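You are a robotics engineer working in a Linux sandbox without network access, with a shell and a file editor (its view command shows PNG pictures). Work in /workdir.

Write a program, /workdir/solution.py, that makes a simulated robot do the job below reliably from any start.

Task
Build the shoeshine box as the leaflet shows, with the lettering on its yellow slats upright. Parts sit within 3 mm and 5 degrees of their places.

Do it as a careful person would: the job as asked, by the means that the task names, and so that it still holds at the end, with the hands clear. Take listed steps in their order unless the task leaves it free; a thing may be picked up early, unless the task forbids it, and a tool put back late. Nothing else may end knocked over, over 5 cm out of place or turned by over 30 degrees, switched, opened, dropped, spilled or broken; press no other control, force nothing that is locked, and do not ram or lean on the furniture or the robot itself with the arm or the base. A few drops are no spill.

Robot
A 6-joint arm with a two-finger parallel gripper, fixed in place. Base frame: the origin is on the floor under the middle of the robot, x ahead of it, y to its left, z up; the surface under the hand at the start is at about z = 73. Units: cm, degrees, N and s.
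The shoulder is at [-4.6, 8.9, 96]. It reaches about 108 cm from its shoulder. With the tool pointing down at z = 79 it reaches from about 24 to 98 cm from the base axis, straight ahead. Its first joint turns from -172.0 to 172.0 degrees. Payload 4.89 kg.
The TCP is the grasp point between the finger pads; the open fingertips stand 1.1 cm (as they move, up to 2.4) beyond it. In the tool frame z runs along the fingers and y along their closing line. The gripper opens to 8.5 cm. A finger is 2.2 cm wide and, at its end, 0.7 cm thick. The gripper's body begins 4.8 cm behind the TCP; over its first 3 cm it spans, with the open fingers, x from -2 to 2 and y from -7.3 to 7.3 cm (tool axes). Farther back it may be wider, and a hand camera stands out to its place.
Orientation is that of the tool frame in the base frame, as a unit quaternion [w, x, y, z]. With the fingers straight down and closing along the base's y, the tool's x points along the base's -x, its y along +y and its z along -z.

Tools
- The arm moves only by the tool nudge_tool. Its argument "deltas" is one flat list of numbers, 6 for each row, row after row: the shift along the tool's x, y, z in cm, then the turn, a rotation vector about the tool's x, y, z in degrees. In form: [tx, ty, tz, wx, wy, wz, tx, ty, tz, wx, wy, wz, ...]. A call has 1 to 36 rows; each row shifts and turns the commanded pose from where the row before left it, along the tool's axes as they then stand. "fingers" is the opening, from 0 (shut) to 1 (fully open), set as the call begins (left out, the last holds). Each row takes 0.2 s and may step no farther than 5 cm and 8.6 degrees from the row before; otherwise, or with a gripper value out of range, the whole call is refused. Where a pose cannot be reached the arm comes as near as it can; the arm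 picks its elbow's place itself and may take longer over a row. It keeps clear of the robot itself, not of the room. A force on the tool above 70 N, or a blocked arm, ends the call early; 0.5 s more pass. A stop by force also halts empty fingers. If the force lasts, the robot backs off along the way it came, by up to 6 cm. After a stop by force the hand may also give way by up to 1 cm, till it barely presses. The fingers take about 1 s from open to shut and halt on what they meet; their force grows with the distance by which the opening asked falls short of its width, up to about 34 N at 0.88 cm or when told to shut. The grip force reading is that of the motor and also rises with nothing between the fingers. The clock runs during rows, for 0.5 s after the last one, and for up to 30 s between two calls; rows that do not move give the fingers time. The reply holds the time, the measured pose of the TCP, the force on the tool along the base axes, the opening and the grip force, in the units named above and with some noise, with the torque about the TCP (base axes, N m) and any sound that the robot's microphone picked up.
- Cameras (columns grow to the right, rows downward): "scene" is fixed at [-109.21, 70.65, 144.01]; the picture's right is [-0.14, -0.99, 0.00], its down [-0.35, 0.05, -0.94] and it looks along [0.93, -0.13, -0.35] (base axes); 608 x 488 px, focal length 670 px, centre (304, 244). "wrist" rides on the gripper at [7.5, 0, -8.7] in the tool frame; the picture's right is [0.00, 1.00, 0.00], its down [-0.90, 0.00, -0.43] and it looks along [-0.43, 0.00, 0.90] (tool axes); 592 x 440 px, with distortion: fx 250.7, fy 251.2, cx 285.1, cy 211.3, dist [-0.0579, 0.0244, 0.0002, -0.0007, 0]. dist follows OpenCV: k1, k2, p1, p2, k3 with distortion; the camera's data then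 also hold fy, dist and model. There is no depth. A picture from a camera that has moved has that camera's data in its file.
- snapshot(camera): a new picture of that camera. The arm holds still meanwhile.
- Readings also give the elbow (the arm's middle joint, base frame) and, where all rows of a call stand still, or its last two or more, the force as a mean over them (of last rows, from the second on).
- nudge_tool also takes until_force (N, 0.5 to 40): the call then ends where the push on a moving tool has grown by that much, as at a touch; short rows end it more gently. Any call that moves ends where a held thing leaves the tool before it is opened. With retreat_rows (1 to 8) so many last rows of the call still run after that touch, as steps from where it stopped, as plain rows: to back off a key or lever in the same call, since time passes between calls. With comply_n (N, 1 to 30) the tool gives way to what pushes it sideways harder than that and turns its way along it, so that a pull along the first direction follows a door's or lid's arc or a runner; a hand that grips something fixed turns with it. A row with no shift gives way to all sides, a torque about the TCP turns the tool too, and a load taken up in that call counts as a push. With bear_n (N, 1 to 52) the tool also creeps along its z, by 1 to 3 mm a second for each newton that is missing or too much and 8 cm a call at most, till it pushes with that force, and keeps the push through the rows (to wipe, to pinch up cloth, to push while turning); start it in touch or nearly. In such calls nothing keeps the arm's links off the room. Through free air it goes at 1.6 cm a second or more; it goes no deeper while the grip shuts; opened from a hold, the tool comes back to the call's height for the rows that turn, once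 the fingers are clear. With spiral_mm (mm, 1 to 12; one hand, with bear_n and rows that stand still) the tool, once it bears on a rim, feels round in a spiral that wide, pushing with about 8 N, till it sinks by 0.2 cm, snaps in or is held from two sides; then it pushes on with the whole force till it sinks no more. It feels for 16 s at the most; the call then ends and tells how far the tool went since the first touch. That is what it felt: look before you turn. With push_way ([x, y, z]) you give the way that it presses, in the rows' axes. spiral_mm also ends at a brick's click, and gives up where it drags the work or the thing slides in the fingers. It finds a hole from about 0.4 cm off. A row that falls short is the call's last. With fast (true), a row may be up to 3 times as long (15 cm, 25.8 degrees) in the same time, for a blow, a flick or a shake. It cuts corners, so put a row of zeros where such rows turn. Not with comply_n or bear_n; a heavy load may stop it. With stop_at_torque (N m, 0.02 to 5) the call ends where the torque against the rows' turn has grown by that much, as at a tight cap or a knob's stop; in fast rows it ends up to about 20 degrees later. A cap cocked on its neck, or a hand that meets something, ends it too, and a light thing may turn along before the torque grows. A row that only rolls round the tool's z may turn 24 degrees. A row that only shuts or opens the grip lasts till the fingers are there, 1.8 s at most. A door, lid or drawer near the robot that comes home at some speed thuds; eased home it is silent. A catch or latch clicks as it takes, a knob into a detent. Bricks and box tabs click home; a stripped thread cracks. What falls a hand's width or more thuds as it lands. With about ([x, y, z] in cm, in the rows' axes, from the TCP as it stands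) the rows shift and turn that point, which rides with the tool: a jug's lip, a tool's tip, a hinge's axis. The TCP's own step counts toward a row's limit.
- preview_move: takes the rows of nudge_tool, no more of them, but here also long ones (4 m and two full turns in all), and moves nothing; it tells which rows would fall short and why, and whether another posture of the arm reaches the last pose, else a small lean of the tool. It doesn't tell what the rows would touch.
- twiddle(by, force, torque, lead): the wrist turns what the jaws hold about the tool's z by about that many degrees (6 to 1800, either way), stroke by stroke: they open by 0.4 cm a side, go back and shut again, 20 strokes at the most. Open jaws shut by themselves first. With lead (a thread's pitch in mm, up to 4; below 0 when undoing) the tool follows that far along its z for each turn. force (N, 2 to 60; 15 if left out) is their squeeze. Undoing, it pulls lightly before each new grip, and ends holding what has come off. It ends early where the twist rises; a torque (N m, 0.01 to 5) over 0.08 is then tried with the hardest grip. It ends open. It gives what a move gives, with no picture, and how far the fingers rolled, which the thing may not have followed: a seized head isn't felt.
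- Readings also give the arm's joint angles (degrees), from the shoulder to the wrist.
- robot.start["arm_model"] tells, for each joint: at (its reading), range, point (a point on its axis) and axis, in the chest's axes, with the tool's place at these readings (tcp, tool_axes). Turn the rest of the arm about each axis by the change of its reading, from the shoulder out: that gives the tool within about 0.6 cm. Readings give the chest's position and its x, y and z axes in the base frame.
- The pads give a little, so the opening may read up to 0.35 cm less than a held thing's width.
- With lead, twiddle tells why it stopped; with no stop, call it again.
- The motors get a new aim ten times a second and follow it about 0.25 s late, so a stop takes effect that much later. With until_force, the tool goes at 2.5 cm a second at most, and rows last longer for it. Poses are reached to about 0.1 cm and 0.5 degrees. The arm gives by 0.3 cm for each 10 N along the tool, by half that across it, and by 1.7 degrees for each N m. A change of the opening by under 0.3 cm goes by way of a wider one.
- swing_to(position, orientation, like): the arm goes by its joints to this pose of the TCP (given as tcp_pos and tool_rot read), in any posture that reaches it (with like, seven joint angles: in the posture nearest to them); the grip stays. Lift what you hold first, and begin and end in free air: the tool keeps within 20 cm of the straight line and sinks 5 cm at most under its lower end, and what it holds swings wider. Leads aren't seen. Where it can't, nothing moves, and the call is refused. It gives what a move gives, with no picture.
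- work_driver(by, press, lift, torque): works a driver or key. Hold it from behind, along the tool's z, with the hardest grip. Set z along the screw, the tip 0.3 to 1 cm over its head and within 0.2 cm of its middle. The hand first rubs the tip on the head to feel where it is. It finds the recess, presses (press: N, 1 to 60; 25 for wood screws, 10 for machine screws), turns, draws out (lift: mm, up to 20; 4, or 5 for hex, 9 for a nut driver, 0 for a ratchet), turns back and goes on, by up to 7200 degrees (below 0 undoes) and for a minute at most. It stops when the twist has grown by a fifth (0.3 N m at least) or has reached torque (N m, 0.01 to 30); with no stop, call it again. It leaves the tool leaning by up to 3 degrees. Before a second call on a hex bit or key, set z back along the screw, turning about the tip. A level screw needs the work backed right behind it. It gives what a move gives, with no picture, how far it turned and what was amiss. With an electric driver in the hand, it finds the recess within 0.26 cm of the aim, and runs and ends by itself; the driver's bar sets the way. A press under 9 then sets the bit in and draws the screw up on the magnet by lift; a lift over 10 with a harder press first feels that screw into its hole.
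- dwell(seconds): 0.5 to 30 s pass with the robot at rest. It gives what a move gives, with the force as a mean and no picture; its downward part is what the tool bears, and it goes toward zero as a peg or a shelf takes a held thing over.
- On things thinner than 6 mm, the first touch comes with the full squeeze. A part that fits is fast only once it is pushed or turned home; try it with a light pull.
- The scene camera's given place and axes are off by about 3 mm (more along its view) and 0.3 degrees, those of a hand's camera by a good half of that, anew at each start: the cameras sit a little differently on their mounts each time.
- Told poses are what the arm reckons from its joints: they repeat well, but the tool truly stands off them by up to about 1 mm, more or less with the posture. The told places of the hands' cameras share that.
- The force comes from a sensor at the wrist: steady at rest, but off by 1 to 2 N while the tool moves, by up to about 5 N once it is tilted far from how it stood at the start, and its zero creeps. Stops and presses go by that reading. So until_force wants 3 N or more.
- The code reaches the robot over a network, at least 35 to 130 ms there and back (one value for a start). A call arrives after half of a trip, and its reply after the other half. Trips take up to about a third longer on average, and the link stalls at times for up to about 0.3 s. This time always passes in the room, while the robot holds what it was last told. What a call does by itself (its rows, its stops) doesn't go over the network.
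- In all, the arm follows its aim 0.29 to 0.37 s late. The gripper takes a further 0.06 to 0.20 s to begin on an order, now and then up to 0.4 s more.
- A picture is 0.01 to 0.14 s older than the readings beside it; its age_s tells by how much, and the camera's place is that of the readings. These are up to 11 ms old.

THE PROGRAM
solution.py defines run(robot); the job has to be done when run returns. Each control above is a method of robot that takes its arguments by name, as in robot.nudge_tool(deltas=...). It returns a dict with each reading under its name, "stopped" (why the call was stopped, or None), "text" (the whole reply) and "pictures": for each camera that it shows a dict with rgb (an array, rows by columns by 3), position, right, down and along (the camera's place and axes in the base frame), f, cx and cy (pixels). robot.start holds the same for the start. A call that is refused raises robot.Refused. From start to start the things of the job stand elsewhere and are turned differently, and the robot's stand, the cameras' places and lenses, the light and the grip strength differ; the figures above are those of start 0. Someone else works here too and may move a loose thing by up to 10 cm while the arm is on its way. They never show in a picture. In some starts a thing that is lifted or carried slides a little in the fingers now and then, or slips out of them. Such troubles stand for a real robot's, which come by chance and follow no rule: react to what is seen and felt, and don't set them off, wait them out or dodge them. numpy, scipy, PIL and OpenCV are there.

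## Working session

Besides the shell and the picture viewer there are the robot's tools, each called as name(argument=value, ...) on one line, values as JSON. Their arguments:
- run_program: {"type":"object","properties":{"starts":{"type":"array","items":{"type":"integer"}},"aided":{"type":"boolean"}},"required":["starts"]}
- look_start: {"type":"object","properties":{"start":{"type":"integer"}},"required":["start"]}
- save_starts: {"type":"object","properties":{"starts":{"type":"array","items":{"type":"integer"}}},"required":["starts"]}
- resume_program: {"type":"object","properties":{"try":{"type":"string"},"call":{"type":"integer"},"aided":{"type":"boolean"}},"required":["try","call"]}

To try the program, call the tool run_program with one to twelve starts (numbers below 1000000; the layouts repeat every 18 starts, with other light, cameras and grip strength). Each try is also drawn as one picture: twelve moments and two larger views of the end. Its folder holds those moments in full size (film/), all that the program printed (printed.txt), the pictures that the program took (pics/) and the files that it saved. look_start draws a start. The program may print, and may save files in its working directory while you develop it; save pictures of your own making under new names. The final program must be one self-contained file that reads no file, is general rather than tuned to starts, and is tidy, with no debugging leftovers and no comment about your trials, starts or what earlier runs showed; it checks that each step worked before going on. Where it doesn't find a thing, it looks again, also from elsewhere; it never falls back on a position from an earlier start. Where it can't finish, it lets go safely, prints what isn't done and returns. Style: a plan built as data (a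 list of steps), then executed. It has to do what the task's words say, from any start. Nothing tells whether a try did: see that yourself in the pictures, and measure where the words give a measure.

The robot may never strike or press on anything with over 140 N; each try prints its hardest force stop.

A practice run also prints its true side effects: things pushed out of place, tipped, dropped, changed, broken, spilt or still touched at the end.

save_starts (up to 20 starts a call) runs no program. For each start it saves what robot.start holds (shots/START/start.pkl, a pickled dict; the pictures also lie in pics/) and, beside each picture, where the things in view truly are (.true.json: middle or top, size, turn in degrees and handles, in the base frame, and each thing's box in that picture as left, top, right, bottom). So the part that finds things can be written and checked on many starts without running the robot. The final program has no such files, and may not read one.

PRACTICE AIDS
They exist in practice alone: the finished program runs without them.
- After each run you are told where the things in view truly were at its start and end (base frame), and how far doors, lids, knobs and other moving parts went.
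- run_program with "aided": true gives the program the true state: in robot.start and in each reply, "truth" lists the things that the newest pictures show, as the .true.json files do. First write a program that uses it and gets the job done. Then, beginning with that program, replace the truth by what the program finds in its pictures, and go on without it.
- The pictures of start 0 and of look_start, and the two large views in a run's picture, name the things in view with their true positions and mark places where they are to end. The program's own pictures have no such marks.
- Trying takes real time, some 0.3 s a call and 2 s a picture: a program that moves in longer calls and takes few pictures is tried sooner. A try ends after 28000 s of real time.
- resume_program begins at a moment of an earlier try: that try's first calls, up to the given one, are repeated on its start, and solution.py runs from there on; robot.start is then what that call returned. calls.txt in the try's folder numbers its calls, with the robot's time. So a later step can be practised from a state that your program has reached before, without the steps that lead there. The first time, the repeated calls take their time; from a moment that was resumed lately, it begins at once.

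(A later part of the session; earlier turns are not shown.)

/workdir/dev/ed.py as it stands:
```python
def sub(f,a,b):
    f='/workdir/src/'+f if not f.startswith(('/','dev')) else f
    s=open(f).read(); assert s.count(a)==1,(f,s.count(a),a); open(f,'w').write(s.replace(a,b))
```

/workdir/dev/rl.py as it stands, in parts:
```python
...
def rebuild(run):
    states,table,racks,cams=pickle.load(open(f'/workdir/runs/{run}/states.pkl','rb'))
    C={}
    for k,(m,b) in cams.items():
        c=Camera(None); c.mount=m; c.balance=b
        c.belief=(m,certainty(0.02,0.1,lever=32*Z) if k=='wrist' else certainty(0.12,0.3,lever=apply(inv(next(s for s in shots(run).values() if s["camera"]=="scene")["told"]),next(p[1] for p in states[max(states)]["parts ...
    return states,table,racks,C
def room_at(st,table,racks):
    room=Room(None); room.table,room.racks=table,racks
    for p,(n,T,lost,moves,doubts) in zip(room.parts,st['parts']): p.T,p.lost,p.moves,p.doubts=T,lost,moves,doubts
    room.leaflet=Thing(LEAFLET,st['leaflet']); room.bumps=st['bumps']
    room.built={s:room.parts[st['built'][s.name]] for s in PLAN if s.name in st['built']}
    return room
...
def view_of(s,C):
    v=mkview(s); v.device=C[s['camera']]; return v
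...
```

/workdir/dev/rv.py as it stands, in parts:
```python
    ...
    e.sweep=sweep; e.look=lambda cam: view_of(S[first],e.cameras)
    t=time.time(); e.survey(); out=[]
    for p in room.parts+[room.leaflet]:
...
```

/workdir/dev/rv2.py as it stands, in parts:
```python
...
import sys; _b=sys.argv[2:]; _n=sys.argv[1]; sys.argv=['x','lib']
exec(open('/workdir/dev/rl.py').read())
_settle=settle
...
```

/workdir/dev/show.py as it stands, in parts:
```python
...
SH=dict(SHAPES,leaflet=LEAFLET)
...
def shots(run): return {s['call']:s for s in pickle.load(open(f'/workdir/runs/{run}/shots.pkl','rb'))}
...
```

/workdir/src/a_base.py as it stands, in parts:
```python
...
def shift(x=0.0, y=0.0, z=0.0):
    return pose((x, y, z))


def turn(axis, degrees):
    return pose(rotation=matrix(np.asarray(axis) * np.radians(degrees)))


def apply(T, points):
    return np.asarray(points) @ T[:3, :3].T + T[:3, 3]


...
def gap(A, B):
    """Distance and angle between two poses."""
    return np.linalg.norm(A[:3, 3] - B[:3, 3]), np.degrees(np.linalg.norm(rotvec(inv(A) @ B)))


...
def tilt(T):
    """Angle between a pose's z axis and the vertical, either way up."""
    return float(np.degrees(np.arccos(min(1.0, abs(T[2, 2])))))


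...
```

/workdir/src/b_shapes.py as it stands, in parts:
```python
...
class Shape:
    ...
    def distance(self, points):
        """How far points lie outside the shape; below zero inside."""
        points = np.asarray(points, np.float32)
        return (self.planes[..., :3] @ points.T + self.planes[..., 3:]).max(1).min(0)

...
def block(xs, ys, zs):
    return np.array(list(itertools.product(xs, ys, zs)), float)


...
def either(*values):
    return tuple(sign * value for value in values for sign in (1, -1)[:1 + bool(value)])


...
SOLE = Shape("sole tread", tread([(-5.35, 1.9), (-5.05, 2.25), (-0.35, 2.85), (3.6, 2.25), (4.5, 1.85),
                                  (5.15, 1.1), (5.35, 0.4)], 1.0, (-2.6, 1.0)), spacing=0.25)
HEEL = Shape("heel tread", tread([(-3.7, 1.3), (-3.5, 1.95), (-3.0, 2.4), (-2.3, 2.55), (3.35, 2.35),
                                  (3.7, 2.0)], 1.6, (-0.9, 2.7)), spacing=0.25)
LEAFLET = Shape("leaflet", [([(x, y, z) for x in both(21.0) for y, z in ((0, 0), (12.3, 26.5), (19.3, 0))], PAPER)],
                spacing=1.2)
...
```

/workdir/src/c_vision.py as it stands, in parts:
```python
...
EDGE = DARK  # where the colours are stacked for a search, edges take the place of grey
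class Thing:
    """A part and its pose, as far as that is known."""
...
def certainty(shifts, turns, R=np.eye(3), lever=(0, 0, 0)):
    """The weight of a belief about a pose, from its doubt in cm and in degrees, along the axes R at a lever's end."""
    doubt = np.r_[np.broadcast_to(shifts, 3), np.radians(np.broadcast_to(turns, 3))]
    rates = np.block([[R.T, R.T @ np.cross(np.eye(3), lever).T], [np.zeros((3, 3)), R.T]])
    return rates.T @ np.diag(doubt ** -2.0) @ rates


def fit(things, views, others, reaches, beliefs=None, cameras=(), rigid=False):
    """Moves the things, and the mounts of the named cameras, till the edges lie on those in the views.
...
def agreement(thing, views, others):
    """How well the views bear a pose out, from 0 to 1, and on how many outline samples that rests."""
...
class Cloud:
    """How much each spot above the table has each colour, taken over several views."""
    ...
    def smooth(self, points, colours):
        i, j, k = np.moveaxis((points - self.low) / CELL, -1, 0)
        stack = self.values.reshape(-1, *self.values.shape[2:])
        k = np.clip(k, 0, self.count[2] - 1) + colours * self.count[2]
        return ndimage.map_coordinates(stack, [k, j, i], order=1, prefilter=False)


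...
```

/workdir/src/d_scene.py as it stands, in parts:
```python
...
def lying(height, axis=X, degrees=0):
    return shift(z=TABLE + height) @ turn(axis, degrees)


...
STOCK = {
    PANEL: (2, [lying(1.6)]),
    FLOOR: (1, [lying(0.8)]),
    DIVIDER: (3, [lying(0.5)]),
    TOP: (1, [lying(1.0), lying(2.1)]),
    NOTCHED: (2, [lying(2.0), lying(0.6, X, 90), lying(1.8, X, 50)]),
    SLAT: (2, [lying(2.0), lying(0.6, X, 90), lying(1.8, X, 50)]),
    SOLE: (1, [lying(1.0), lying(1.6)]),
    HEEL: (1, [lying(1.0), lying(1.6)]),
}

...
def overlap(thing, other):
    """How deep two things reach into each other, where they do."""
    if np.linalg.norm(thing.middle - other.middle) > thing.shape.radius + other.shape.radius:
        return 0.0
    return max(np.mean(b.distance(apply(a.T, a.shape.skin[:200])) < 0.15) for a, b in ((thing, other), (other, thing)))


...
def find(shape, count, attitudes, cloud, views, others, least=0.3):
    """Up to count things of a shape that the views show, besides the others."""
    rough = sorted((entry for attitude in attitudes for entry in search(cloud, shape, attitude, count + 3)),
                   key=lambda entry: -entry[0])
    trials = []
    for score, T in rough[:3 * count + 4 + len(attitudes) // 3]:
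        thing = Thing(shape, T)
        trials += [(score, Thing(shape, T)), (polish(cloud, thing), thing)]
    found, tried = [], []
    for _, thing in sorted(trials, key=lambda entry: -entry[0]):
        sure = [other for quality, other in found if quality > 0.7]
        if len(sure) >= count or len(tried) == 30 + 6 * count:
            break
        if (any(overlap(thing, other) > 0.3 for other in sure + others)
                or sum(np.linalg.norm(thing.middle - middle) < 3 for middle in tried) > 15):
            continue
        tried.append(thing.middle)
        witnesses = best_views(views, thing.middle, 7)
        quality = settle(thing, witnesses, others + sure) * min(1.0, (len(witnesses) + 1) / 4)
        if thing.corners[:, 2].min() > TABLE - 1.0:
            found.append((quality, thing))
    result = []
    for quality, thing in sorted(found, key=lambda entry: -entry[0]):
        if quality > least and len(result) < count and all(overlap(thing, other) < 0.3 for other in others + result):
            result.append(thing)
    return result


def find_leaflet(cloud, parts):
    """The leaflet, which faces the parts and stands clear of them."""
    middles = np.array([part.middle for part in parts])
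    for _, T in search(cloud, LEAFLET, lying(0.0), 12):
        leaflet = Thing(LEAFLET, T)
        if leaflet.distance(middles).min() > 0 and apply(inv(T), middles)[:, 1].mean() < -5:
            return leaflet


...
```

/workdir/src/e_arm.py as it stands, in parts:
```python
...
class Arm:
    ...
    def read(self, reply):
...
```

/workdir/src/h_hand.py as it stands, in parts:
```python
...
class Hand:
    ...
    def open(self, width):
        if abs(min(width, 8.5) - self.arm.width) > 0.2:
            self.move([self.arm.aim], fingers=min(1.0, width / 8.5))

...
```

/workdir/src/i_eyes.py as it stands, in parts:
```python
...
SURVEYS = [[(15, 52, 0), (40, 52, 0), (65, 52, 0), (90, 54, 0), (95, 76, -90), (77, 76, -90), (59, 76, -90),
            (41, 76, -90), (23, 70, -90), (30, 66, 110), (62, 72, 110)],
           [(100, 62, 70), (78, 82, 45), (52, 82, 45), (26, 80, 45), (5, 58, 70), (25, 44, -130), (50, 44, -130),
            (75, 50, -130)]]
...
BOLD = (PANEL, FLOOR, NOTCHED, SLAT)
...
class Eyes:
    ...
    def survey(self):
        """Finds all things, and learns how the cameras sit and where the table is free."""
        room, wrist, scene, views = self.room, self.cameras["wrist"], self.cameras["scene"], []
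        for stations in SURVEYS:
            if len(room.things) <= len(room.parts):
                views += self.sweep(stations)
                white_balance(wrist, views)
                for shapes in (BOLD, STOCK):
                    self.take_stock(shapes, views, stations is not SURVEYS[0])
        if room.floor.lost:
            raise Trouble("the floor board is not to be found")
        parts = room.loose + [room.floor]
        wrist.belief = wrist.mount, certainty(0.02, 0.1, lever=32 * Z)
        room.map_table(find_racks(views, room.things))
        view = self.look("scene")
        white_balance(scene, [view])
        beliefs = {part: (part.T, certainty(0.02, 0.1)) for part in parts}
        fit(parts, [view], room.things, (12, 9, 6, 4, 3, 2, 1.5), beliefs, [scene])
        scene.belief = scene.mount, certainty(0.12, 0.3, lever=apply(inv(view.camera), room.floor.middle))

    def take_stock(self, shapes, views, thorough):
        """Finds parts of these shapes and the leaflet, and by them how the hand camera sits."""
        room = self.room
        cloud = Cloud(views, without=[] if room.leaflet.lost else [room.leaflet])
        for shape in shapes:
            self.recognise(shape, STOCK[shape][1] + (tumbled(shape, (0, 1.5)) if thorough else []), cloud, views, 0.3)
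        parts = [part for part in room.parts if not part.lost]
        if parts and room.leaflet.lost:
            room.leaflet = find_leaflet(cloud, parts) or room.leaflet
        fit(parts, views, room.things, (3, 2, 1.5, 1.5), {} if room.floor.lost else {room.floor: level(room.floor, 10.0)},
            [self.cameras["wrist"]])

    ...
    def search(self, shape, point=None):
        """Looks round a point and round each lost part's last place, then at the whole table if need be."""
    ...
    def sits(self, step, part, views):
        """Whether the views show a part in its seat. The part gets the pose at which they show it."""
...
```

View /workdir/v/show.png

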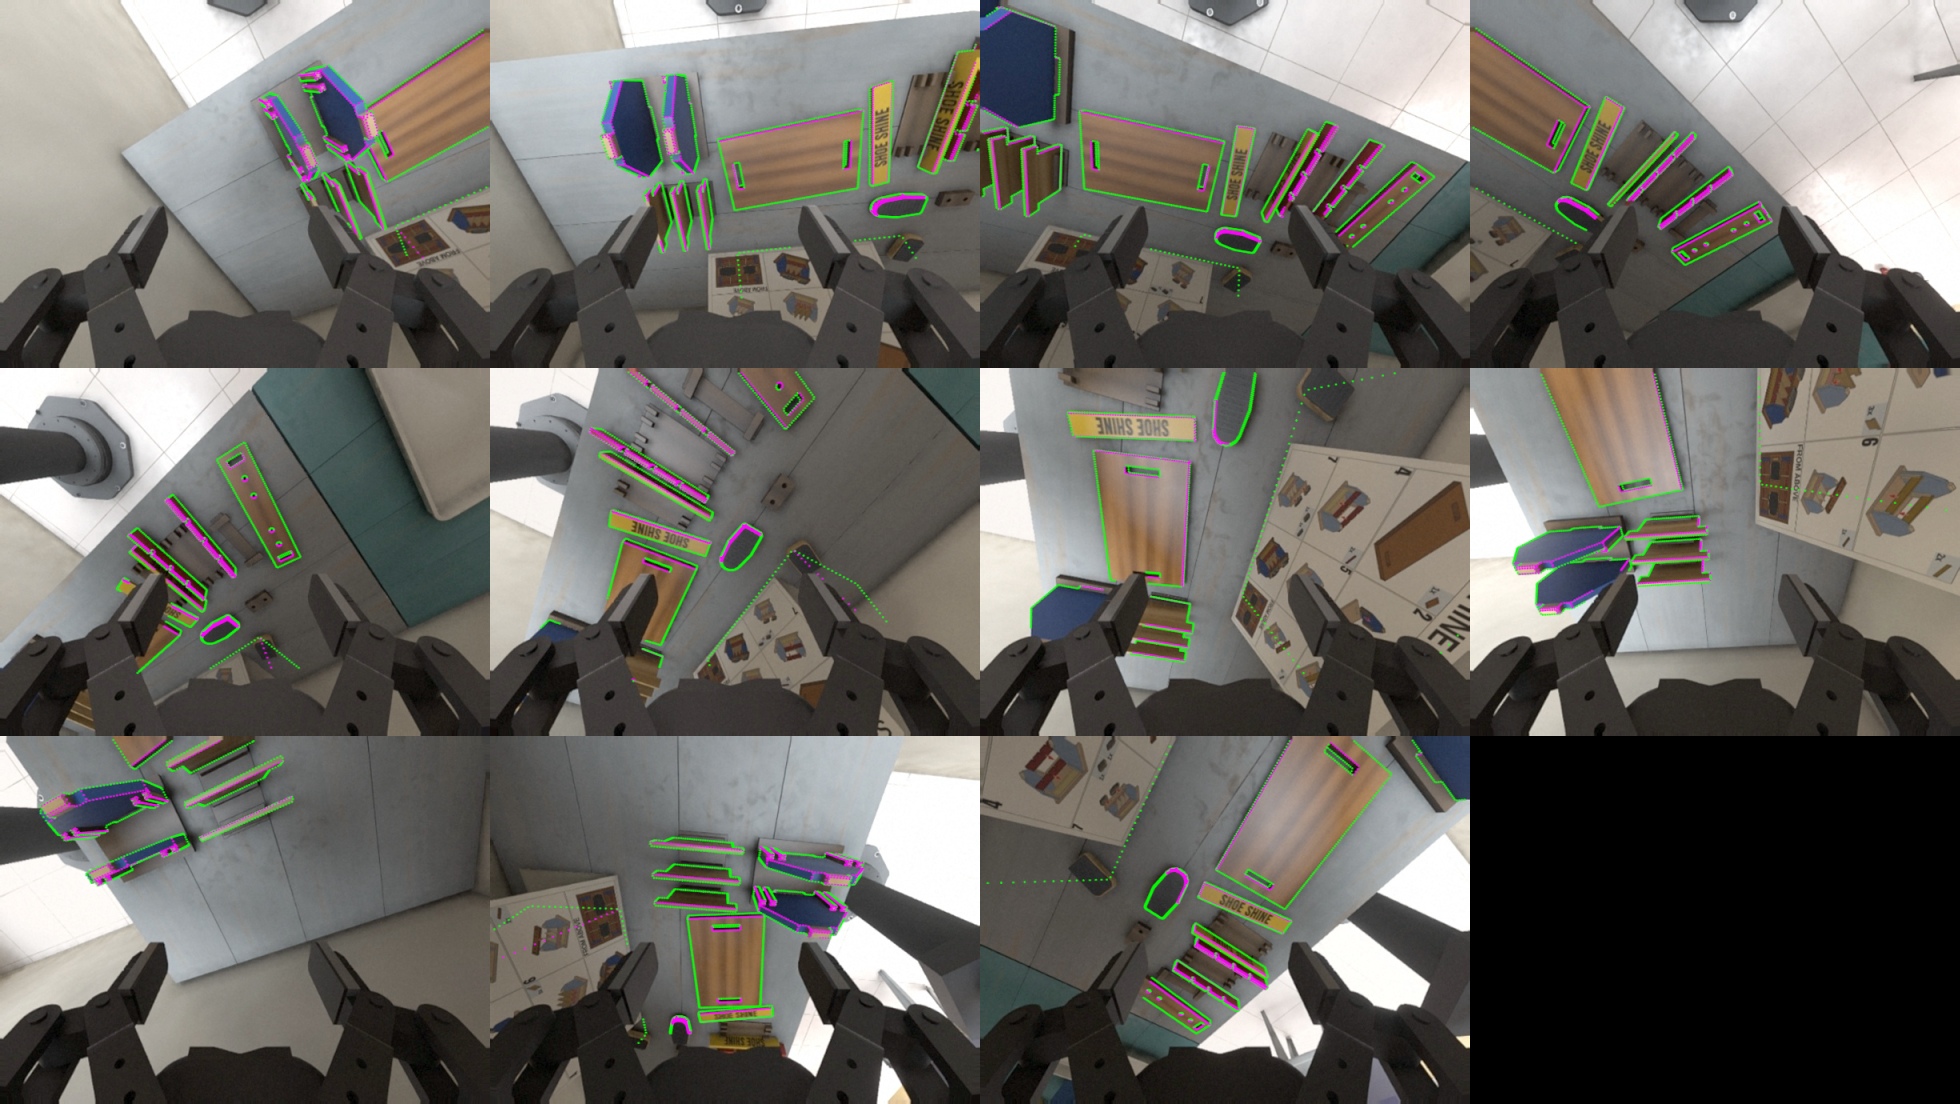

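```bash
cd /workdir && cat > dev/rv3.py <<'EOF'
# leaflet rating against lateral shift, and tread ranks: rv3.py RUN...
import sys; _b=sys.argv[1:]; sys.argv=['x','lib']
exec(open('/workdir/dev/rl.py').read())
for run in _b:
    S=shots(run); states,table,racks,C=rebuild(run)
    calls=sorted(S); first=next(c for c in calls if S[c]['camera']=='scene'); old=states[calls[calls.index(first)+1]]
    V=[view_of(S[c],C) for c in calls if c<first][:11]; room=room_at(old,table,racks); parts=room.parts
    out=[]
    for x in (-9,-7,-5,-3,-1.5,0,1.5,3,5,7,9):
        L=Thing(LEAFLET,old['leaflet']@shift(x=x)); fit([L],V,parts,(8,5,3,2),{L:(L.T,certainty((1,1,0.05),(0.1,0.1,2)))})
        out.append(f"{agreement(L,V,parts)[0]:.2f}({(inv(old['leaflet'])@L.T)[0,3]:.1f})")
    print(run,*out)
    for tag,wo in (('leaf',[room.leaflet]),('all',[t for t in room.things if t.shape not in (SOLE,HEEL)])):
        cloud=Cloud(V,without=wo)
        for sh in (SOLE,HEEL):
            true=next(p for p in parts if p.shape is sh)
            r=sorted((e for a in STOCK[sh][1] for e in search(cloud,sh,a,14)),key=lambda e:-e[0])
            print('   ',tag,sh.name,' '.join(('*' if np.linalg.norm(apply(T,sh.middle)-true.middle)<1.5 else '')+f'{s:.2f}' for s,T in r))
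EOF
(python dev/rv3.py 017_start55 017_start63 020_start69 > /tmp/a.txt & python dev/rv3.py 020_start81 017_start62 017_start61 > /tmp/b.txt; wait); cat /tmp/a.txt /tmp/b.txt; python dev/rv2.py heel 020_start81
```

```text
017_start55 0.29(-9.1) 0.29(-6.6) 0.28(-4.5) 0.31(-2.2) 0.31(-1.5) 0.45(-0.1) 0.30(1.2) 0.25(3.2) 0.25(5.2) 0.24(6.9) 0.23(9.6)
    leaf sole tread *0.84 *0.76 0.55 0.53 0.51 0.50 0.50 0.49 0.49 0.48 0.48 0.48 0.48 0.48 0.47 0.47 0.47 0.47 0.46 0.46 0.46 0.46 0.45 0.45 0.45 0.45 0.44 0.44
    leaf heel tread 0.65 0.56 0.55 0.55 0.54 *0.53 0.52 0.52 0.52 *0.51 0.50 0.50 0.49 0.49 0.49 0.48 0.48 0.47 0.47 0.45 0.45 0.45 0.45 0.45 0.45 0.45 0.44 0.44
    all sole tread *0.84 *0.76 0.54 0.52 0.50 0.49 0.48 0.47 0.47 0.45 0.45 0.45 0.45 0.44 0.44 0.43 0.43 0.43 0.43 0.43 0.42 0.41 0.41 0.41 0.41 0.40 0.40 0.40
    all heel tread 0.65 0.56 *0.53 *0.51 0.51 0.49 0.48 0.48 0.47 0.46 0.46 0.45 0.44 0.43 0.43 0.43 0.43 0.42 0.42 0.41 0.41 0.41 0.41 0.40 0.40 0.39 0.39 0.38
017_start63 0.41(-8.8) 0.45(-6.6) 0.44(-5.0) 0.48(-2.9) 0.52(-0.8) 0.59(0.0) 0.59(0.1) 0.48(2.7) 0.48(4.9) 0.44(7.2) 0.43(8.9)
    leaf sole tread *0.78 *0.75 0.55 0.54 0.53 0.50 0.48 0.48 0.48 0.48 0.48 0.47 0.47 0.47 0.46 0.46 0.46 0.46 0.45 0.45 0.45 0.45 0.44 0.44 0.43 0.43 0.43 0.43
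    leaf heel tread 0.67 0.61 0.60 0.57 0.52 0.52 0.51 *0.50 0.50 0.49 0.49 0.49 0.48 0.47 *0.47 0.46 0.45 0.45 0.45 0.44 0.44 0.44 0.44 0.44 0.43 0.42 0.42 0.42
    all sole tread *0.78 *0.75 0.53 0.50 0.48 0.48 0.47 0.47 0.46 0.46 0.46 0.45 0.45 0.44 0.43 0.43 0.43 0.41 0.40 0.40 0.40 0.39 0.39 0.39 0.39 0.39 0.39 0.38
    all heel tread 0.67 0.60 0.52 0.52 0.52 0.51 *0.50 0.49 0.48 0.47 0.47 *0.47 0.46 0.45 0.44 0.44 0.43 0.42 0.42 0.42 0.41 0.41 0.41 0.41 0.41 0.41 0.41 0.41
020_start69 0.01(-9.3) 0.01(-6.7) 0.01(-5.0) 0.02(-2.9) 0.02(-1.5) 0.02(-1.1) 0.01(1.6) 0.01(2.4) 0.02(5.1) 0.02(6.7) 0.01(8.8)
    leaf sole tread *0.59 0.55 *0.54 0.52 0.50 0.47 0.47 0.47 0.46 0.46 0.45 0.44 0.44 0.44 0.44 0.44 0.44 0.44 0.43 0.42 0.42 0.42 0.41 0.41 0.41 0.40 0.40 0.39
    leaf heel tread *0.53 0.53 0.52 0.51 *0.51 0.50 0.50 0.50 0.49 0.48 0.48 0.48 0.48 0.47 0.47 0.46 0.45 0.45 0.44 0.43 0.43 0.43 0.42 0.42 0.41 0.41 0.40 0.40
    all sole tread *0.59 *0.54 0.45 0.44 0.44 0.44 0.43 0.42 0.42 0.42 0.41 0.40 0.39 0.38 0.37 0.36 0.36 0.36 0.36 0.35 0.35 0.35 0.35 0.34 0.34 0.34 0.34 0.34
    all heel tread *0.53 *0.51 0.48 0.47 0.46 0.44 0.42 0.42 0.42 0.42 0.42 0.42 0.41 0.40 0.40 0.39 0.39 0.38 0.38 0.38 0.37 0.37 0.36 0.36 0.35 0.35 0.34 0.34
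020_start81 0.12(-8.6) 0.10(-6.3) 0.11(-4.6) 0.13(-2.5) 0.15(-0.7) 0.18(0.3) 0.11(1.1) 0.10(1.9) 0.11(5.8) 0.07(7.8) 0.07(9.1)
    leaf sole tread *0.79 *0.76 0.55 0.54 0.52 0.51 0.51 0.51 0.50 0.50 0.49 0.49 0.48 0.48 0.48 0.48 0.47 0.47 0.46 0.46 0.45 0.45 0.44 0.44 0.44 0.44 0.43 0.43
    leaf heel tread 0.64 0.60 0.55 0.54 0.52 0.51 0.51 0.51 0.50 *0.50 *0.49 0.49 0.49 0.49 0.49 0.49 0.48 0.48 0.47 0.46 0.46 0.46 0.45 0.45 0.45 0.44 0.44 0.43
    all sole tread *0.79 *0.76 0.55 0.54 0.54 0.53 0.50 0.49 0.49 0.47 0.47 0.47 0.46 0.44 0.44 0.44 0.43 0.43 0.43 0.43 0.43 0.43 0.42 0.42 0.42 0.41 0.41 0.40
    all heel tread 0.64 0.60 0.54 0.53 0.52 0.52 0.51 0.51 0.50 *0.50 *0.49 0.49 0.49 0.49 0.48 0.48 0.47 0.46 0.44 0.44 0.44 0.43 0.43 0.42 0.42 0.42 0.42 0.41
017_start62 0.38(-8.8) 0.40(-6.5) 0.42(-4.8) 0.46(-2.7) 0.50(-1.7) 0.65(0.2) 0.65(0.3) 0.45(2.5) 0.39(5.0) 0.38(7.4) 0.37(9.1)
    leaf sole tread *0.76 *0.73 0.62 0.60 0.56 0.56 0.53 0.51 0.51 0.49 0.49 0.48 0.48 0.48 0.48 0.48 0.48 0.48 0.47 0.47 0.46 0.46 0.46 0.46 0.46 0.46 0.44 0.43
    leaf heel tread *0.77 *0.74 0.59 0.55 0.55 0.54 0.54 0.53 0.53 0.51 0.50 0.49 0.48 0.47 0.47 0.47 0.46 0.45 0.44 0.44 0.44 0.44 0.43 0.43 0.42 0.42 0.42 0.41
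    all sole tread *0.76 *0.73 0.62 0.60 0.49 0.48 0.48 0.48 0.48 0.48 0.47 0.46 0.43 0.42 0.42 0.42 0.42 0.41 0.41 0.41 0.40 0.40 0.40 0.40 0.40 0.38 0.38 0.37
    all heel tread *0.77 *0.74 0.59 0.55 0.53 0.53 0.51 0.50 0.50 0.49 0.47 0.46 0.45 0.44 0.44 0.43 0.43 0.42 0.42 0.42 0.41 0.41 0.40 0.40 0.40 0.40 0.39 0.39
017_start61 0.25(-9.5) 0.26(-7.3) 0.27(-5.5) 0.34(-2.2) 0.53(-0.3) 0.53(-0.3) 0.34(1.1) 0.32(2.5) 0.33(5.1) 0.29(7.1) 0.29(9.4)
    leaf sole tread *0.76 *0.70 0.54 0.54 0.53 0.52 0.51 0.50 0.50 0.50 0.50 0.48 0.47 0.47 0.46 0.46 0.45 0.45 0.45 0.45 0.45 0.45 0.45 0.44 0.44 0.44 0.43 0.43
    leaf heel tread *0.76 *0.75 0.57 0.56 0.52 0.52 0.51 0.50 0.49 0.49 0.49 0.49 0.48 0.47 0.46 0.46 0.46 0.45 0.45 0.45 0.45 0.44 0.44 0.44 0.44 0.44 0.43 0.43
    all sole tread *0.76 *0.70 0.57 0.55 0.54 0.53 0.50 0.50 0.50 0.50 0.48 0.48 0.47 0.47 0.45 0.45 0.44 0.44 0.43 0.41 0.40 0.39 0.38 0.38 0.38 0.38 0.37 0.37
    all heel tread *0.76 *0.75 0.57 0.52 0.52 0.52 0.50 0.50 0.48 0.48 0.47 0.47 0.45 0.45 0.44 0.43 0.41 0.41 0.41 0.40 0.39 0.39 0.39 0.39 0.39 0.39 0.38 0.36
020_start81 lost ['heel tread'] old [(array([34.2, 90.9, 74.5]), -178)] leaflet [58.405 72.942] [58.405 72.942]
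```

View /workdir/v/show.png

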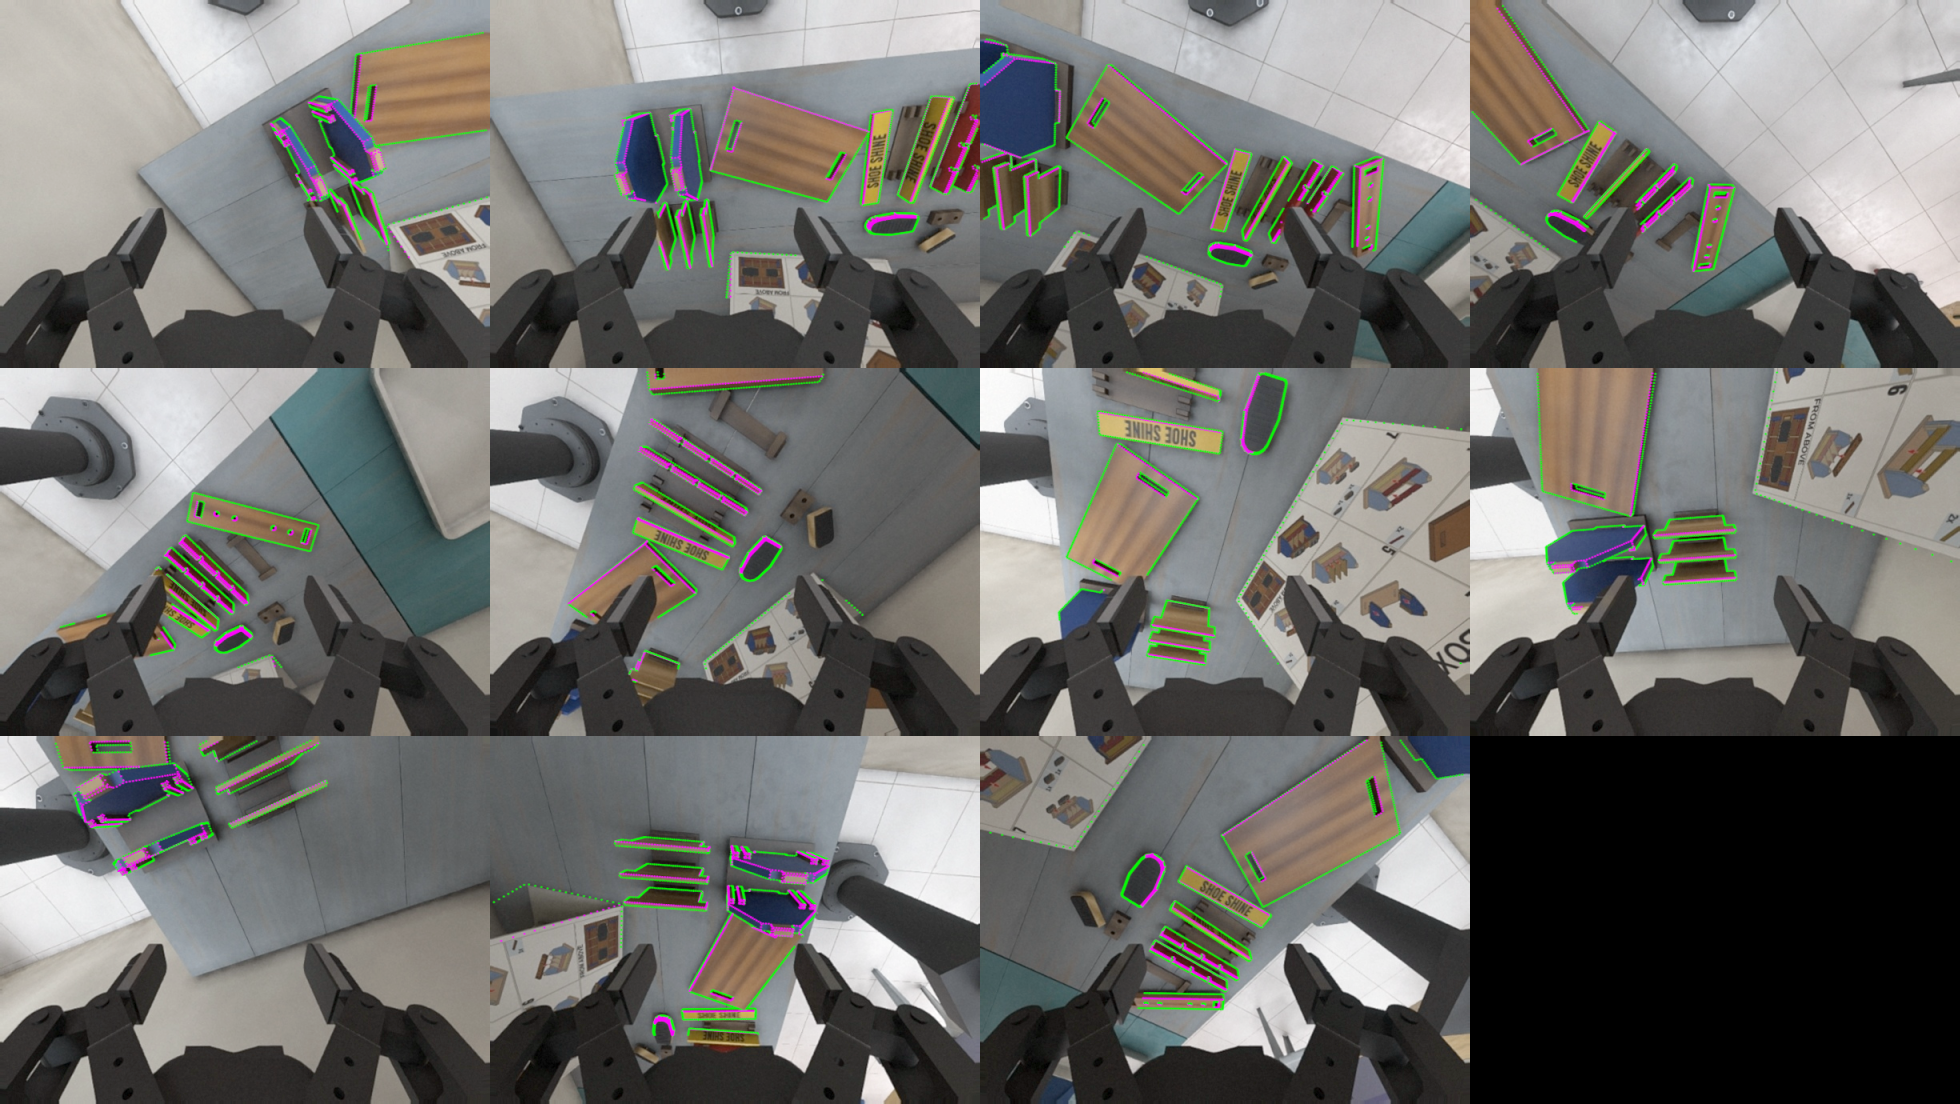

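```bash
cd /workdir && cat > dev/rv3.py <<'EOF'
# leaflet side edges against lateral shift: rv3.py RUN...
import sys; _b=sys.argv[1:]; sys.argv=['x','lib']
exec(open('/workdir/dev/rl.py').read())
for run in _b:
    S=shots(run); states,table,racks,C=rebuild(run)
    calls=sorted(S); first=next(c for c in calls if S[c]['camera']=='scene'); old=states[calls[calls.index(first)+1]]
    V=[view_of(S[c],C) for c in calls if c<first][:11]; room=room_at(old,table,racks); parts=room.parts
    cloud=Cloud(V); xs=np.arange(-12,12.1,0.5); L=old['leaflet']
    side=np.linspace((0,0,0.5),(0,7.4,15.9),24)
    def e(x): return cloud.smooth(apply(L,side+x*X),EDGE).mean()
    sc=np.array([[e(x+s*21)-e(x+s*22.5) for s in (-1,1)] for x in xs])
    tot=sc.sum(1); far=np.abs(xs-xs[tot.argmax()])>1.6
    cands=[(round(float(s),2),apply(inv(L),T[:3,3])[:2].round(1).tolist(),round(gap(L,T)[1])) for s,T in search(cloud,LEAFLET,lying(0.0),3)]
    print(run,'best',xs[tot.argmax()],sc[tot.argmax()].round(2),'next',xs[far][tot[far].argmax()],tot[far].max().round(2),cands,[ (SH[q[0]].name[:4],round(tilt(q[1]))) for q in old['parts'] if 'tread' in q[0]],flush=True)
EOF
R=($(ls runs/*/states.pkl | cut -d/ -f2 | grep -v -E "^018|^019")); (python dev/rv3.py ${R[@]:0:21} > /tmp/a.txt 2>&1 & python dev/rv3.py ${R[@]:21} > /tmp/b.txt 2>&1; wait); cat /tmp/a.txt /tmp/b.txt
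```

```text
014_start18 best 0.0 [0.59 0.49] next 5.5 0.37 [(1.01, [0.3, -0.4], 0), (0.87, [10.6, -21.4], 168), (0.8, [-36.9, -35.2], 4)] [('sole', 4), ('heel', 3)]
014_start20 best 0.0 [0.51 0.45] next 5.5 0.33 [(1.15, [-0.0, 0.0], 0), (1.01, [0.8, -19.7], 150), (0.81, [-61.2, -28.3], 88)] [('sole', 2), ('heel', 3)]
014_start21 best 0.0 [0.67 0.58] next 5.0 0.37 [(1.0, [-0.0, 0.0], 0), (0.77, [-6.9, -21.9], 140), (0.72, [-41.3, -33.7], 14)] [('sole', 24), ('heel', 2)]
014_start25 best 0.0 [0.38 0.64] next 4.5 0.37 [(1.16, [0.0, 0.0], 0), (1.01, [-13.4, -21.8], 176), (0.74, [-54.6, -9.7], 38)] [('sole', 1), ('heel', 2)]
014_start28 best 0.0 [0.58 0.66] next 5.0 0.35 [(1.02, [-0.0, 0.0], 0), (0.78, [-3.2, -8.4], 176), (0.76, [11.4, -18.7], 94)] [('sole', 1), ('heel', 2)]
014_start30 best 0.5 [0.55 0.52] next 5.0 0.41 [(1.1, [0.3, 0.4], 0), (0.91, [55.6, 8.4], 80), (0.88, [8.6, 3.3], 154)] [('sole', 3), ('heel', 1)]
015_start36 best 0.0 [0.61 0.5 ] next 5.0 0.35 [(0.99, [-0.0, 0.0], 0), (0.9, [10.6, -21.4], 168), (0.81, [-37.6, -35.8], 6)] [('sole', 4), ('heel', 2)]
015_start37 best 0.0 [0.51 0.62] next 4.5 0.39 [(1.02, [-0.0, -0.0], 0), (0.99, [-8.5, -13.0], 138), (0.74, [4.5, -17.4], 12)] [('sole', 5), ('heel', 27)]
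015_start38 best 0.0 [0.42 0.45] next 5.5 0.36 [(1.11, [0.4, -0.3], 2), (1.04, [0.8, -19.7], 150), (0.84, [-60.8, -28.6], 88)] [('sole', 2), ('heel', 2)]
015_start39 best 0.0 [0.63 0.57] next 5.0 0.37 [(1.09, [-0.0, 0.0], 0), (0.78, [-11.2, -25.4], 140), (0.75, [-41.3, -33.7], 14)] [('sole', 24), ('heel', 3)]
015_start40 best 0.0 [0.47 0.5 ] next 5.0 0.41 [(0.99, [0.0, 0.0], 0), (0.89, [-65.1, -4.5], 92), (0.88, [-47.0, -11.5], 28)] [('sole', 1), ('heel', 3)]
015_start41 best 0.5 [0.53 0.44] next 5.0 0.36 [(1.08, [0.3, 0.4], 0), (0.87, [-17.4, -5.0], 134), (0.84, [47.5, -43.0], 180)] [('sole', 25), ('heel', 27)]
015_start42 best -0.5 [0.2  0.51] next 4.5 0.39 [(1.04, [0.0, 0.0], 0), (0.93, [-7.1, -17.9], 174), (0.82, [-7.0, -19.4], 4)] [('sole', 1), ('heel', 1)]
015_start43 best 0.0 [0.34 0.57] next 5.0 0.37 [(1.29, [0.0, 0.0], 0), (0.93, [48.6, -11.7], 100), (0.93, [-13.0, -21.5], 178)] [('sole', 1), ('heel', 4)]
016_start46 best 0.0 [0.61 0.53] next 5.0 0.35 [(1.25, [-0.0, 0.0], 0), (0.85, [-48.2, -35.3], 6), (0.84, [-2.9, -8.0], 174)] [('sole', 1), ('heel', 2)]
016_start47 best 0.5 [0.29 0.56] next 5.5 0.38 [(0.93, [-0.0, -0.0], 2), (0.75, [24.5, -14.8], 106), (0.74, [-4.0, -13.3], 166)] [('sole', 1), ('heel', 2)]
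016_start49 best 0.0 [0.36 0.62] next 5.0 0.37 [(1.0, [-0.4, -0.3], 2), (0.9, [-18.3, -7.5], 170), (0.77, [16.6, -17.1], 84)] [('sole', 1), ('heel', 2)]
016_start50 best 0.0 [0.43 0.44] next 5.0 0.46 [(1.13, [0.0, 0.0], 0), (0.94, [61.8, -3.5], 92), (0.8, [62.6, -2.9], 88)] [('sole', 0), ('heel', 2)]
017_start54 best 0.0 [0.64 0.52] next 5.5 0.36 [(1.22, [-0.0, 0.0], 0), (0.87, [1.6, -37.7], 10), (0.84, [62.8, -24.9], 92)] [('sole', 4), ('heel', 2)]
017_start55 best 0.0 [0.49 0.6 ] next 4.5 0.41 [(1.18, [-0.0, -0.0], 0), (0.99, [-5.7, -10.7], 138), (0.8, [-20.5, 21.1], 94)] [('sole', 5), ('heel', 26)]
017_start56 best 0.0 [0.51 0.36] next 5.0 0.36 [(1.14, [-0.7, -20.6], 26), (1.02, [-8.5, -10.0], 142), (0.91, [-6.2, -12.3], 40)] [('sole', 2), ('heel', 2)]
017_start57 best 0.5 [0.39 0.46] next 5.0 0.35 [(1.05, [0.3, -0.4], 0), (0.82, [59.7, -25.1], 92), (0.79, [5.1, -11.7], 174)] [('sole', 24), ('heel', 3)]
017_start58 best 0.0 [0.41 0.59] next 4.5 0.42 [(1.05, [-0.4, -0.3], 0), (0.7, [0.2, -14.8], 158), (0.7, [-24.5, -8.4], 176)] [('sole', 1), ('heel', 3)]
017_start59 best 0.0 [0.62 0.52] next 5.0 0.39 [(1.27, [0.0, 0.0], 0), (0.84, [-15.6, -11.8], 46), (0.81, [-17.7, -9.6], 138)] [('sole', 24), ('heel', 26)]
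017_start60 best 0.0 [0.31 0.56] next 5.0 0.43 [(1.03, [0.0, 0.0], 0), (1.0, [-5.8, -18.4], 6), (0.94, [-7.1, -17.9], 176)] [('sole', 2), ('heel', 2)]
017_start61 best 0.0 [0.25 0.61] next 4.5 0.4 [(1.03, [-0.4, -0.3], 2), (0.89, [49.3, -11.9], 80), (0.88, [48.2, -12.0], 100)] [('sole', 1), ('heel', 3)]
017_start62 best 0.5 [0.44 0.49] next 5.0 0.37 [(1.19, [0.3, -0.4], 0), (1.02, [3.3, -14.3], 172), (0.88, [-6.6, 6.8], 178)] [('sole', 1), ('heel', 2)]
017_start63 best 0.0 [0.48 0.54] next 5.0 0.36 [(1.13, [-0.0, -0.0], 0), (0.79, [65.8, -3.8], 82), (0.78, [-30.6, -35.4], 10)] [('sole', 1), ('heel', 26)]
017_start64 best 0.0 [0.58 0.53] next 5.0 0.32 [(1.13, [-0.0, 0.0], 0), (0.78, [-2.9, -8.0], 174), (0.76, [-47.9, -35.0], 4)] [('sole', 1), ('heel', 2)]
017_start65 best 0.0 [0.45 0.48] next 5.5 0.36 [(0.93, [-0.0, -0.0], 2), (0.76, [-4.0, -13.3], 166), (0.76, [24.5, -14.8], 106)] [('sole', 1), ('heel', 2)]
020_start66 best 0.0 [0.62 0.62] next 5.0 0.46 [(1.0, [0.0, 0.0], 0), (0.75, [2.8, -8.4], 164), (0.74, [-34.3, -27.4], 174)] [('sole', 1), ('heel', 2)]
020_start67 best 0.0 [0.51 0.57] next 5.0 0.4 [(1.01, [0.0, 0.0], 0), (0.91, [-18.3, -7.5], 170), (0.74, [4.9, -18.8], 100)] [('sole', 1), ('heel', 3)]
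020_start68 best 0.0 [0.4  0.44] next 5.5 0.47 [(1.23, [0.4, 0.3], 0), (0.91, [61.8, -2.8], 92), (0.8, [62.6, -2.9], 88)] [('sole', 0), ('heel', 2)]
020_start69 best 0.5 [0.54 0.57] next 5.0 0.37 [(0.94, [0.4, -0.3], 0), (0.9, [-2.3, -34.4], 18), (0.84, [12.9, -16.4], 80)] [('sole', 1), ('heel', 1)]
020_start70 best 0.0 [0.27 0.51] next 4.5 0.41 [(1.04, [-5.9, -13.9], 176), (0.91, [-0.4, -0.3], 2), (0.86, [-48.0, -10.2], 164)] [('sole', 1), ('heel', 5)]
020_start71 best 0.0 [0.42 0.61] next 5.0 0.47 [(1.01, [0.0, 0.0], 0), (0.77, [10.2, -7.5], 166), (0.73, [4.7, -9.6], 24)] [('sole', 20), ('heel', 3)]
020_start72 best 0.0 [0.61 0.51] next 5.0 0.35 [(1.14, [-0.0, 0.0], 0), (0.89, [1.2, -37.4], 10), (0.86, [-37.3, -35.5], 6)] [('sole', 4), ('heel', 2)]
020_start75 best 0.0 [0.58 0.58] next 5.0 0.37 [(0.96, [-0.0, 0.0], 0), (0.77, [-40.9, -34.1], 12), (0.72, [-17.3, -8.9], 150)] [('sole', 24), ('heel', 3)]
020_start77 best -0.5 [0.53 0.56] next 4.5 0.36 [(0.98, [-0.3, -0.4], 0), (0.78, [-8.9, -34.4], 4), (0.76, [-17.7, -9.6], 138)] [('sole', 25), ('heel', 27)]
020_start78 best 0.0 [0.54 0.46] next 5.0 0.42 [(0.99, [-6.2, -18.5], 174), (0.94, [0.0, 0.0], 0), (0.79, [-6.0, -19.3], 6)] [('sole', 1), ('heel', 2)]
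020_start79 best 0.0 [0.46 0.59] next 5.0 0.38 [(1.02, [0.0, 0.0], 0), (0.87, [-13.0, -21.5], 178), (0.84, [-2.8, -22.5], 0)] [('sole', 1), ('heel', 2)]
020_start81 best 0.0 [0.44 0.59] next 5.0 0.35 [(1.07, [-0.0, -0.0], 0), (0.82, [5.5, -18.5], 168), (0.75, [19.1, 0.2], 160)] [('sole', 1), ('heel', 26)]
```

```bash
cd /workdir && cat > /tmp/e.py <<'EOF'
exec(open('dev/ed.py').read())
sub('d_scene.py','''    SOLE: (1, [lying(1.0), lying(1.6)]),
    HEEL: (1, [lying(1.0), lying(1.6)]),
''','''    SOLE: (1, [lying(1.0), lying(1.6), lying(1.15, X, 24), lying(1.15, X, -24)]),
    HEEL: (1, [lying(1.0), lying(1.6), lying(1.1, X, 26), lying(1.1, X, -26)]),
''')
sub('d_scene.py','''    rough = sorted((entry for attitude in attitudes for entry in search(cloud, shape, attitude, count + 3)),
                   key=lambda entry: -entry[0])
    trials = []
    for score, T in rough[:3 * count + 4 + len(attitudes) // 3]:
''','''    rough = [(score, T) for attitude in attitudes for score, T in search(cloud, shape, attitude, count + 4)
             if all(overlap(Thing(shape, T), other) < 0.5 for other in others)]
    trials = []
    for score, T in sorted(rough, key=lambda entry: -entry[0])[:3 * count + 6 + len(attitudes) // 3]:
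''')
sub('d_scene.py','''    """The leaflet, which faces the parts and stands clear of them."""
    middles = np.array([part.middle for part in parts])
    for _, T in search(cloud, LEAFLET, lying(0.0), 12):
        leaflet = Thing(LEAFLET, T)
        if leaflet.distance(middles).min() > 0 and apply(inv(T), middles)[:, 1].mean() < -5:
            return leaflet
''','''    """The leaflet, which faces the parts and stands clear of them. The edges of its sheet tell just where."""
    middles, side = np.array([part.middle for part in parts]), np.linspace((21, 0, 0.5), (21, 7.4, 15.9), 24)
    rim = np.vstack([side, side * (-1, 1, 1), block(np.linspace(-20, 20, 24), [0], [0])])
    beyond = rim + 1.5 * np.repeat([X, -X, -Y], 24, 0)
    poses = [T @ turn(Z, yaw) @ shift(x, y) for _, T in search(cloud, LEAFLET, lying(0.0), 12)
             if apply(inv(T), middles)[:, 1].mean() < -5
             for yaw, x, y in block(either(0, 1), np.arange(-12, 12.1, 0.5), either(0, 0.4))]
    scores = [np.mean(cloud.smooth(apply(T, rim), EDGE) - cloud.smooth(apply(T, beyond), EDGE)) for T in poses]
    leaflets = (Thing(LEAFLET, poses[i]) for i in np.argsort(scores)[::-1] if scores[i] > 0.25)
    return next((leaflet for leaflet in leaflets if leaflet.distance(middles).min() > 0), Thing(LEAFLET))
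''')
sub('i_eyes.py','''                for shapes in (BOLD, STOCK):
                    self.take_stock(shapes, views, stations is not SURVEYS[0])
''','''                self.take_stock(BOLD, views, stations is not SURVEYS[0])
                if room.leaflet.lost and room.things:
                    room.leaflet = find_leaflet(Cloud(views), room.things)
                self.take_stock(STOCK, views, stations is not SURVEYS[0])
''')
sub('i_eyes.py','''        """Finds parts of these shapes and the leaflet, and by them how the hand camera sits."""''','''        """Finds parts of these shapes, and by them how the hand camera sits."""''')
sub('i_eyes.py','''        if parts and room.leaflet.lost:
            room.leaflet = find_leaflet(cloud, parts) or room.leaflet
''','')
EOF
python /tmp/e.py && sed -i "s/^    t=time.time(); e.survey(); out=\[\]/    _f=find_leaflet0 if 'find_leaflet0' in globals() else find_leaflet\n    t=time.time(); e.survey(); out=[]/" dev/rv.py && R=($(ls runs/*/states.pkl | cut -d/ -f2)); (python dev/rv.py ${R[@]:0:27} > /tmp/a.txt 2>&1 & python dev/rv.py ${R[@]:27} > /tmp/b.txt 2>&1; wait); cat /tmp/a.txt /tmp/b.txt
```

```text
Still running in the background as job /tmp/bash_jobs.1000/353d3bf61ca5 (pid 7971).
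```

```bash
cd /workdir; cat /tmp/a.txt /tmp/b.txt | cut -c1-220
```

```text
014_start18 1 25s []
014_start20 1 32s ['sole tread [42.4 74.3 74.3] d=0.37 a=0 q=0.56']
014_start21 1 26s []
014_start25 1 35s []
014_start28 1 33s []
014_start30 1 30s []
015_start36 1 21s []
015_start37 1 22s []
015_start38 1 33s []
015_start39 1 25s []
015_start40 1 25s []
015_start41 1 25s []
015_start42 1 33s []
015_start43 1 38s []
016_start46 1 34s []
016_start47 1 44s []
016_start49 1 29s []
016_start50 1 28s []
017_start54 1 22s []
017_start55 1 22s []
017_start56 1 31s ['sole tread [42.5 74.1 74.2] d=0.39 a=2 q=0.61']
017_start57 1 28s []
017_start58 1 35s ['heel tread [16.2 82.9 74.7] d=0.07 a=4 q=0.62']
017_start59 1 21s []
017_start60 1 24s ['yellow slat [34.5 45.1 73.4] d=0.16 a=8 q=0.77']
017_start61 1 33s ['top board [ 6.3 73.4 75.1] d=0.55 a=16 q=0.68', 'notched slat [ 6.1 67.  74.4] d=0.08 a=1 q=0.61', 'sole tread [40.2 58.5 74.1] d=0.03 a=1 q=0.44']
017_start62 1 36s []
017_start63 1 35s []
017_start64 1 33s []
017_start65 1 40s []
018_start54 1 22s []
018_start55 1 25s []
018_start56 1 32s ['sole tread [42.5 74.1 74.2] d=0.39 a=2 q=0.61']
018_start57 1 29s ['heel tread [39.  93.6 74.5] d=0.10 a=180 q=0.69']
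018_start58 1 36s []
018_start59 1 24s []
019_start46 1 36s []
019_start55 1 29s []
019_start56 1 37s ['sole tread [42.5 74.1 74.2] d=0.39 a=2 q=0.62']
019_start58 1 38s []
019_start64 1 30s []
019_start65 1 28s []
020_start66 1 22s []
020_start67 1 38s []
020_start68 1 33s []
020_start69 1 25s ['divider [68.5 41.3 77.6] d=4.78 a=0 q=0.81']
020_start70 1 31s []
020_start71 1 22s []
020_start72 1 20s []
020_start75 1 21s []
020_start77 1 21s []
020_start78 1 34s []
020_start79 1 23s ['notched slat [ 6.1 66.9 74.2] d=0.15 a=7 q=0.82']
020_start81 1 25s []
```

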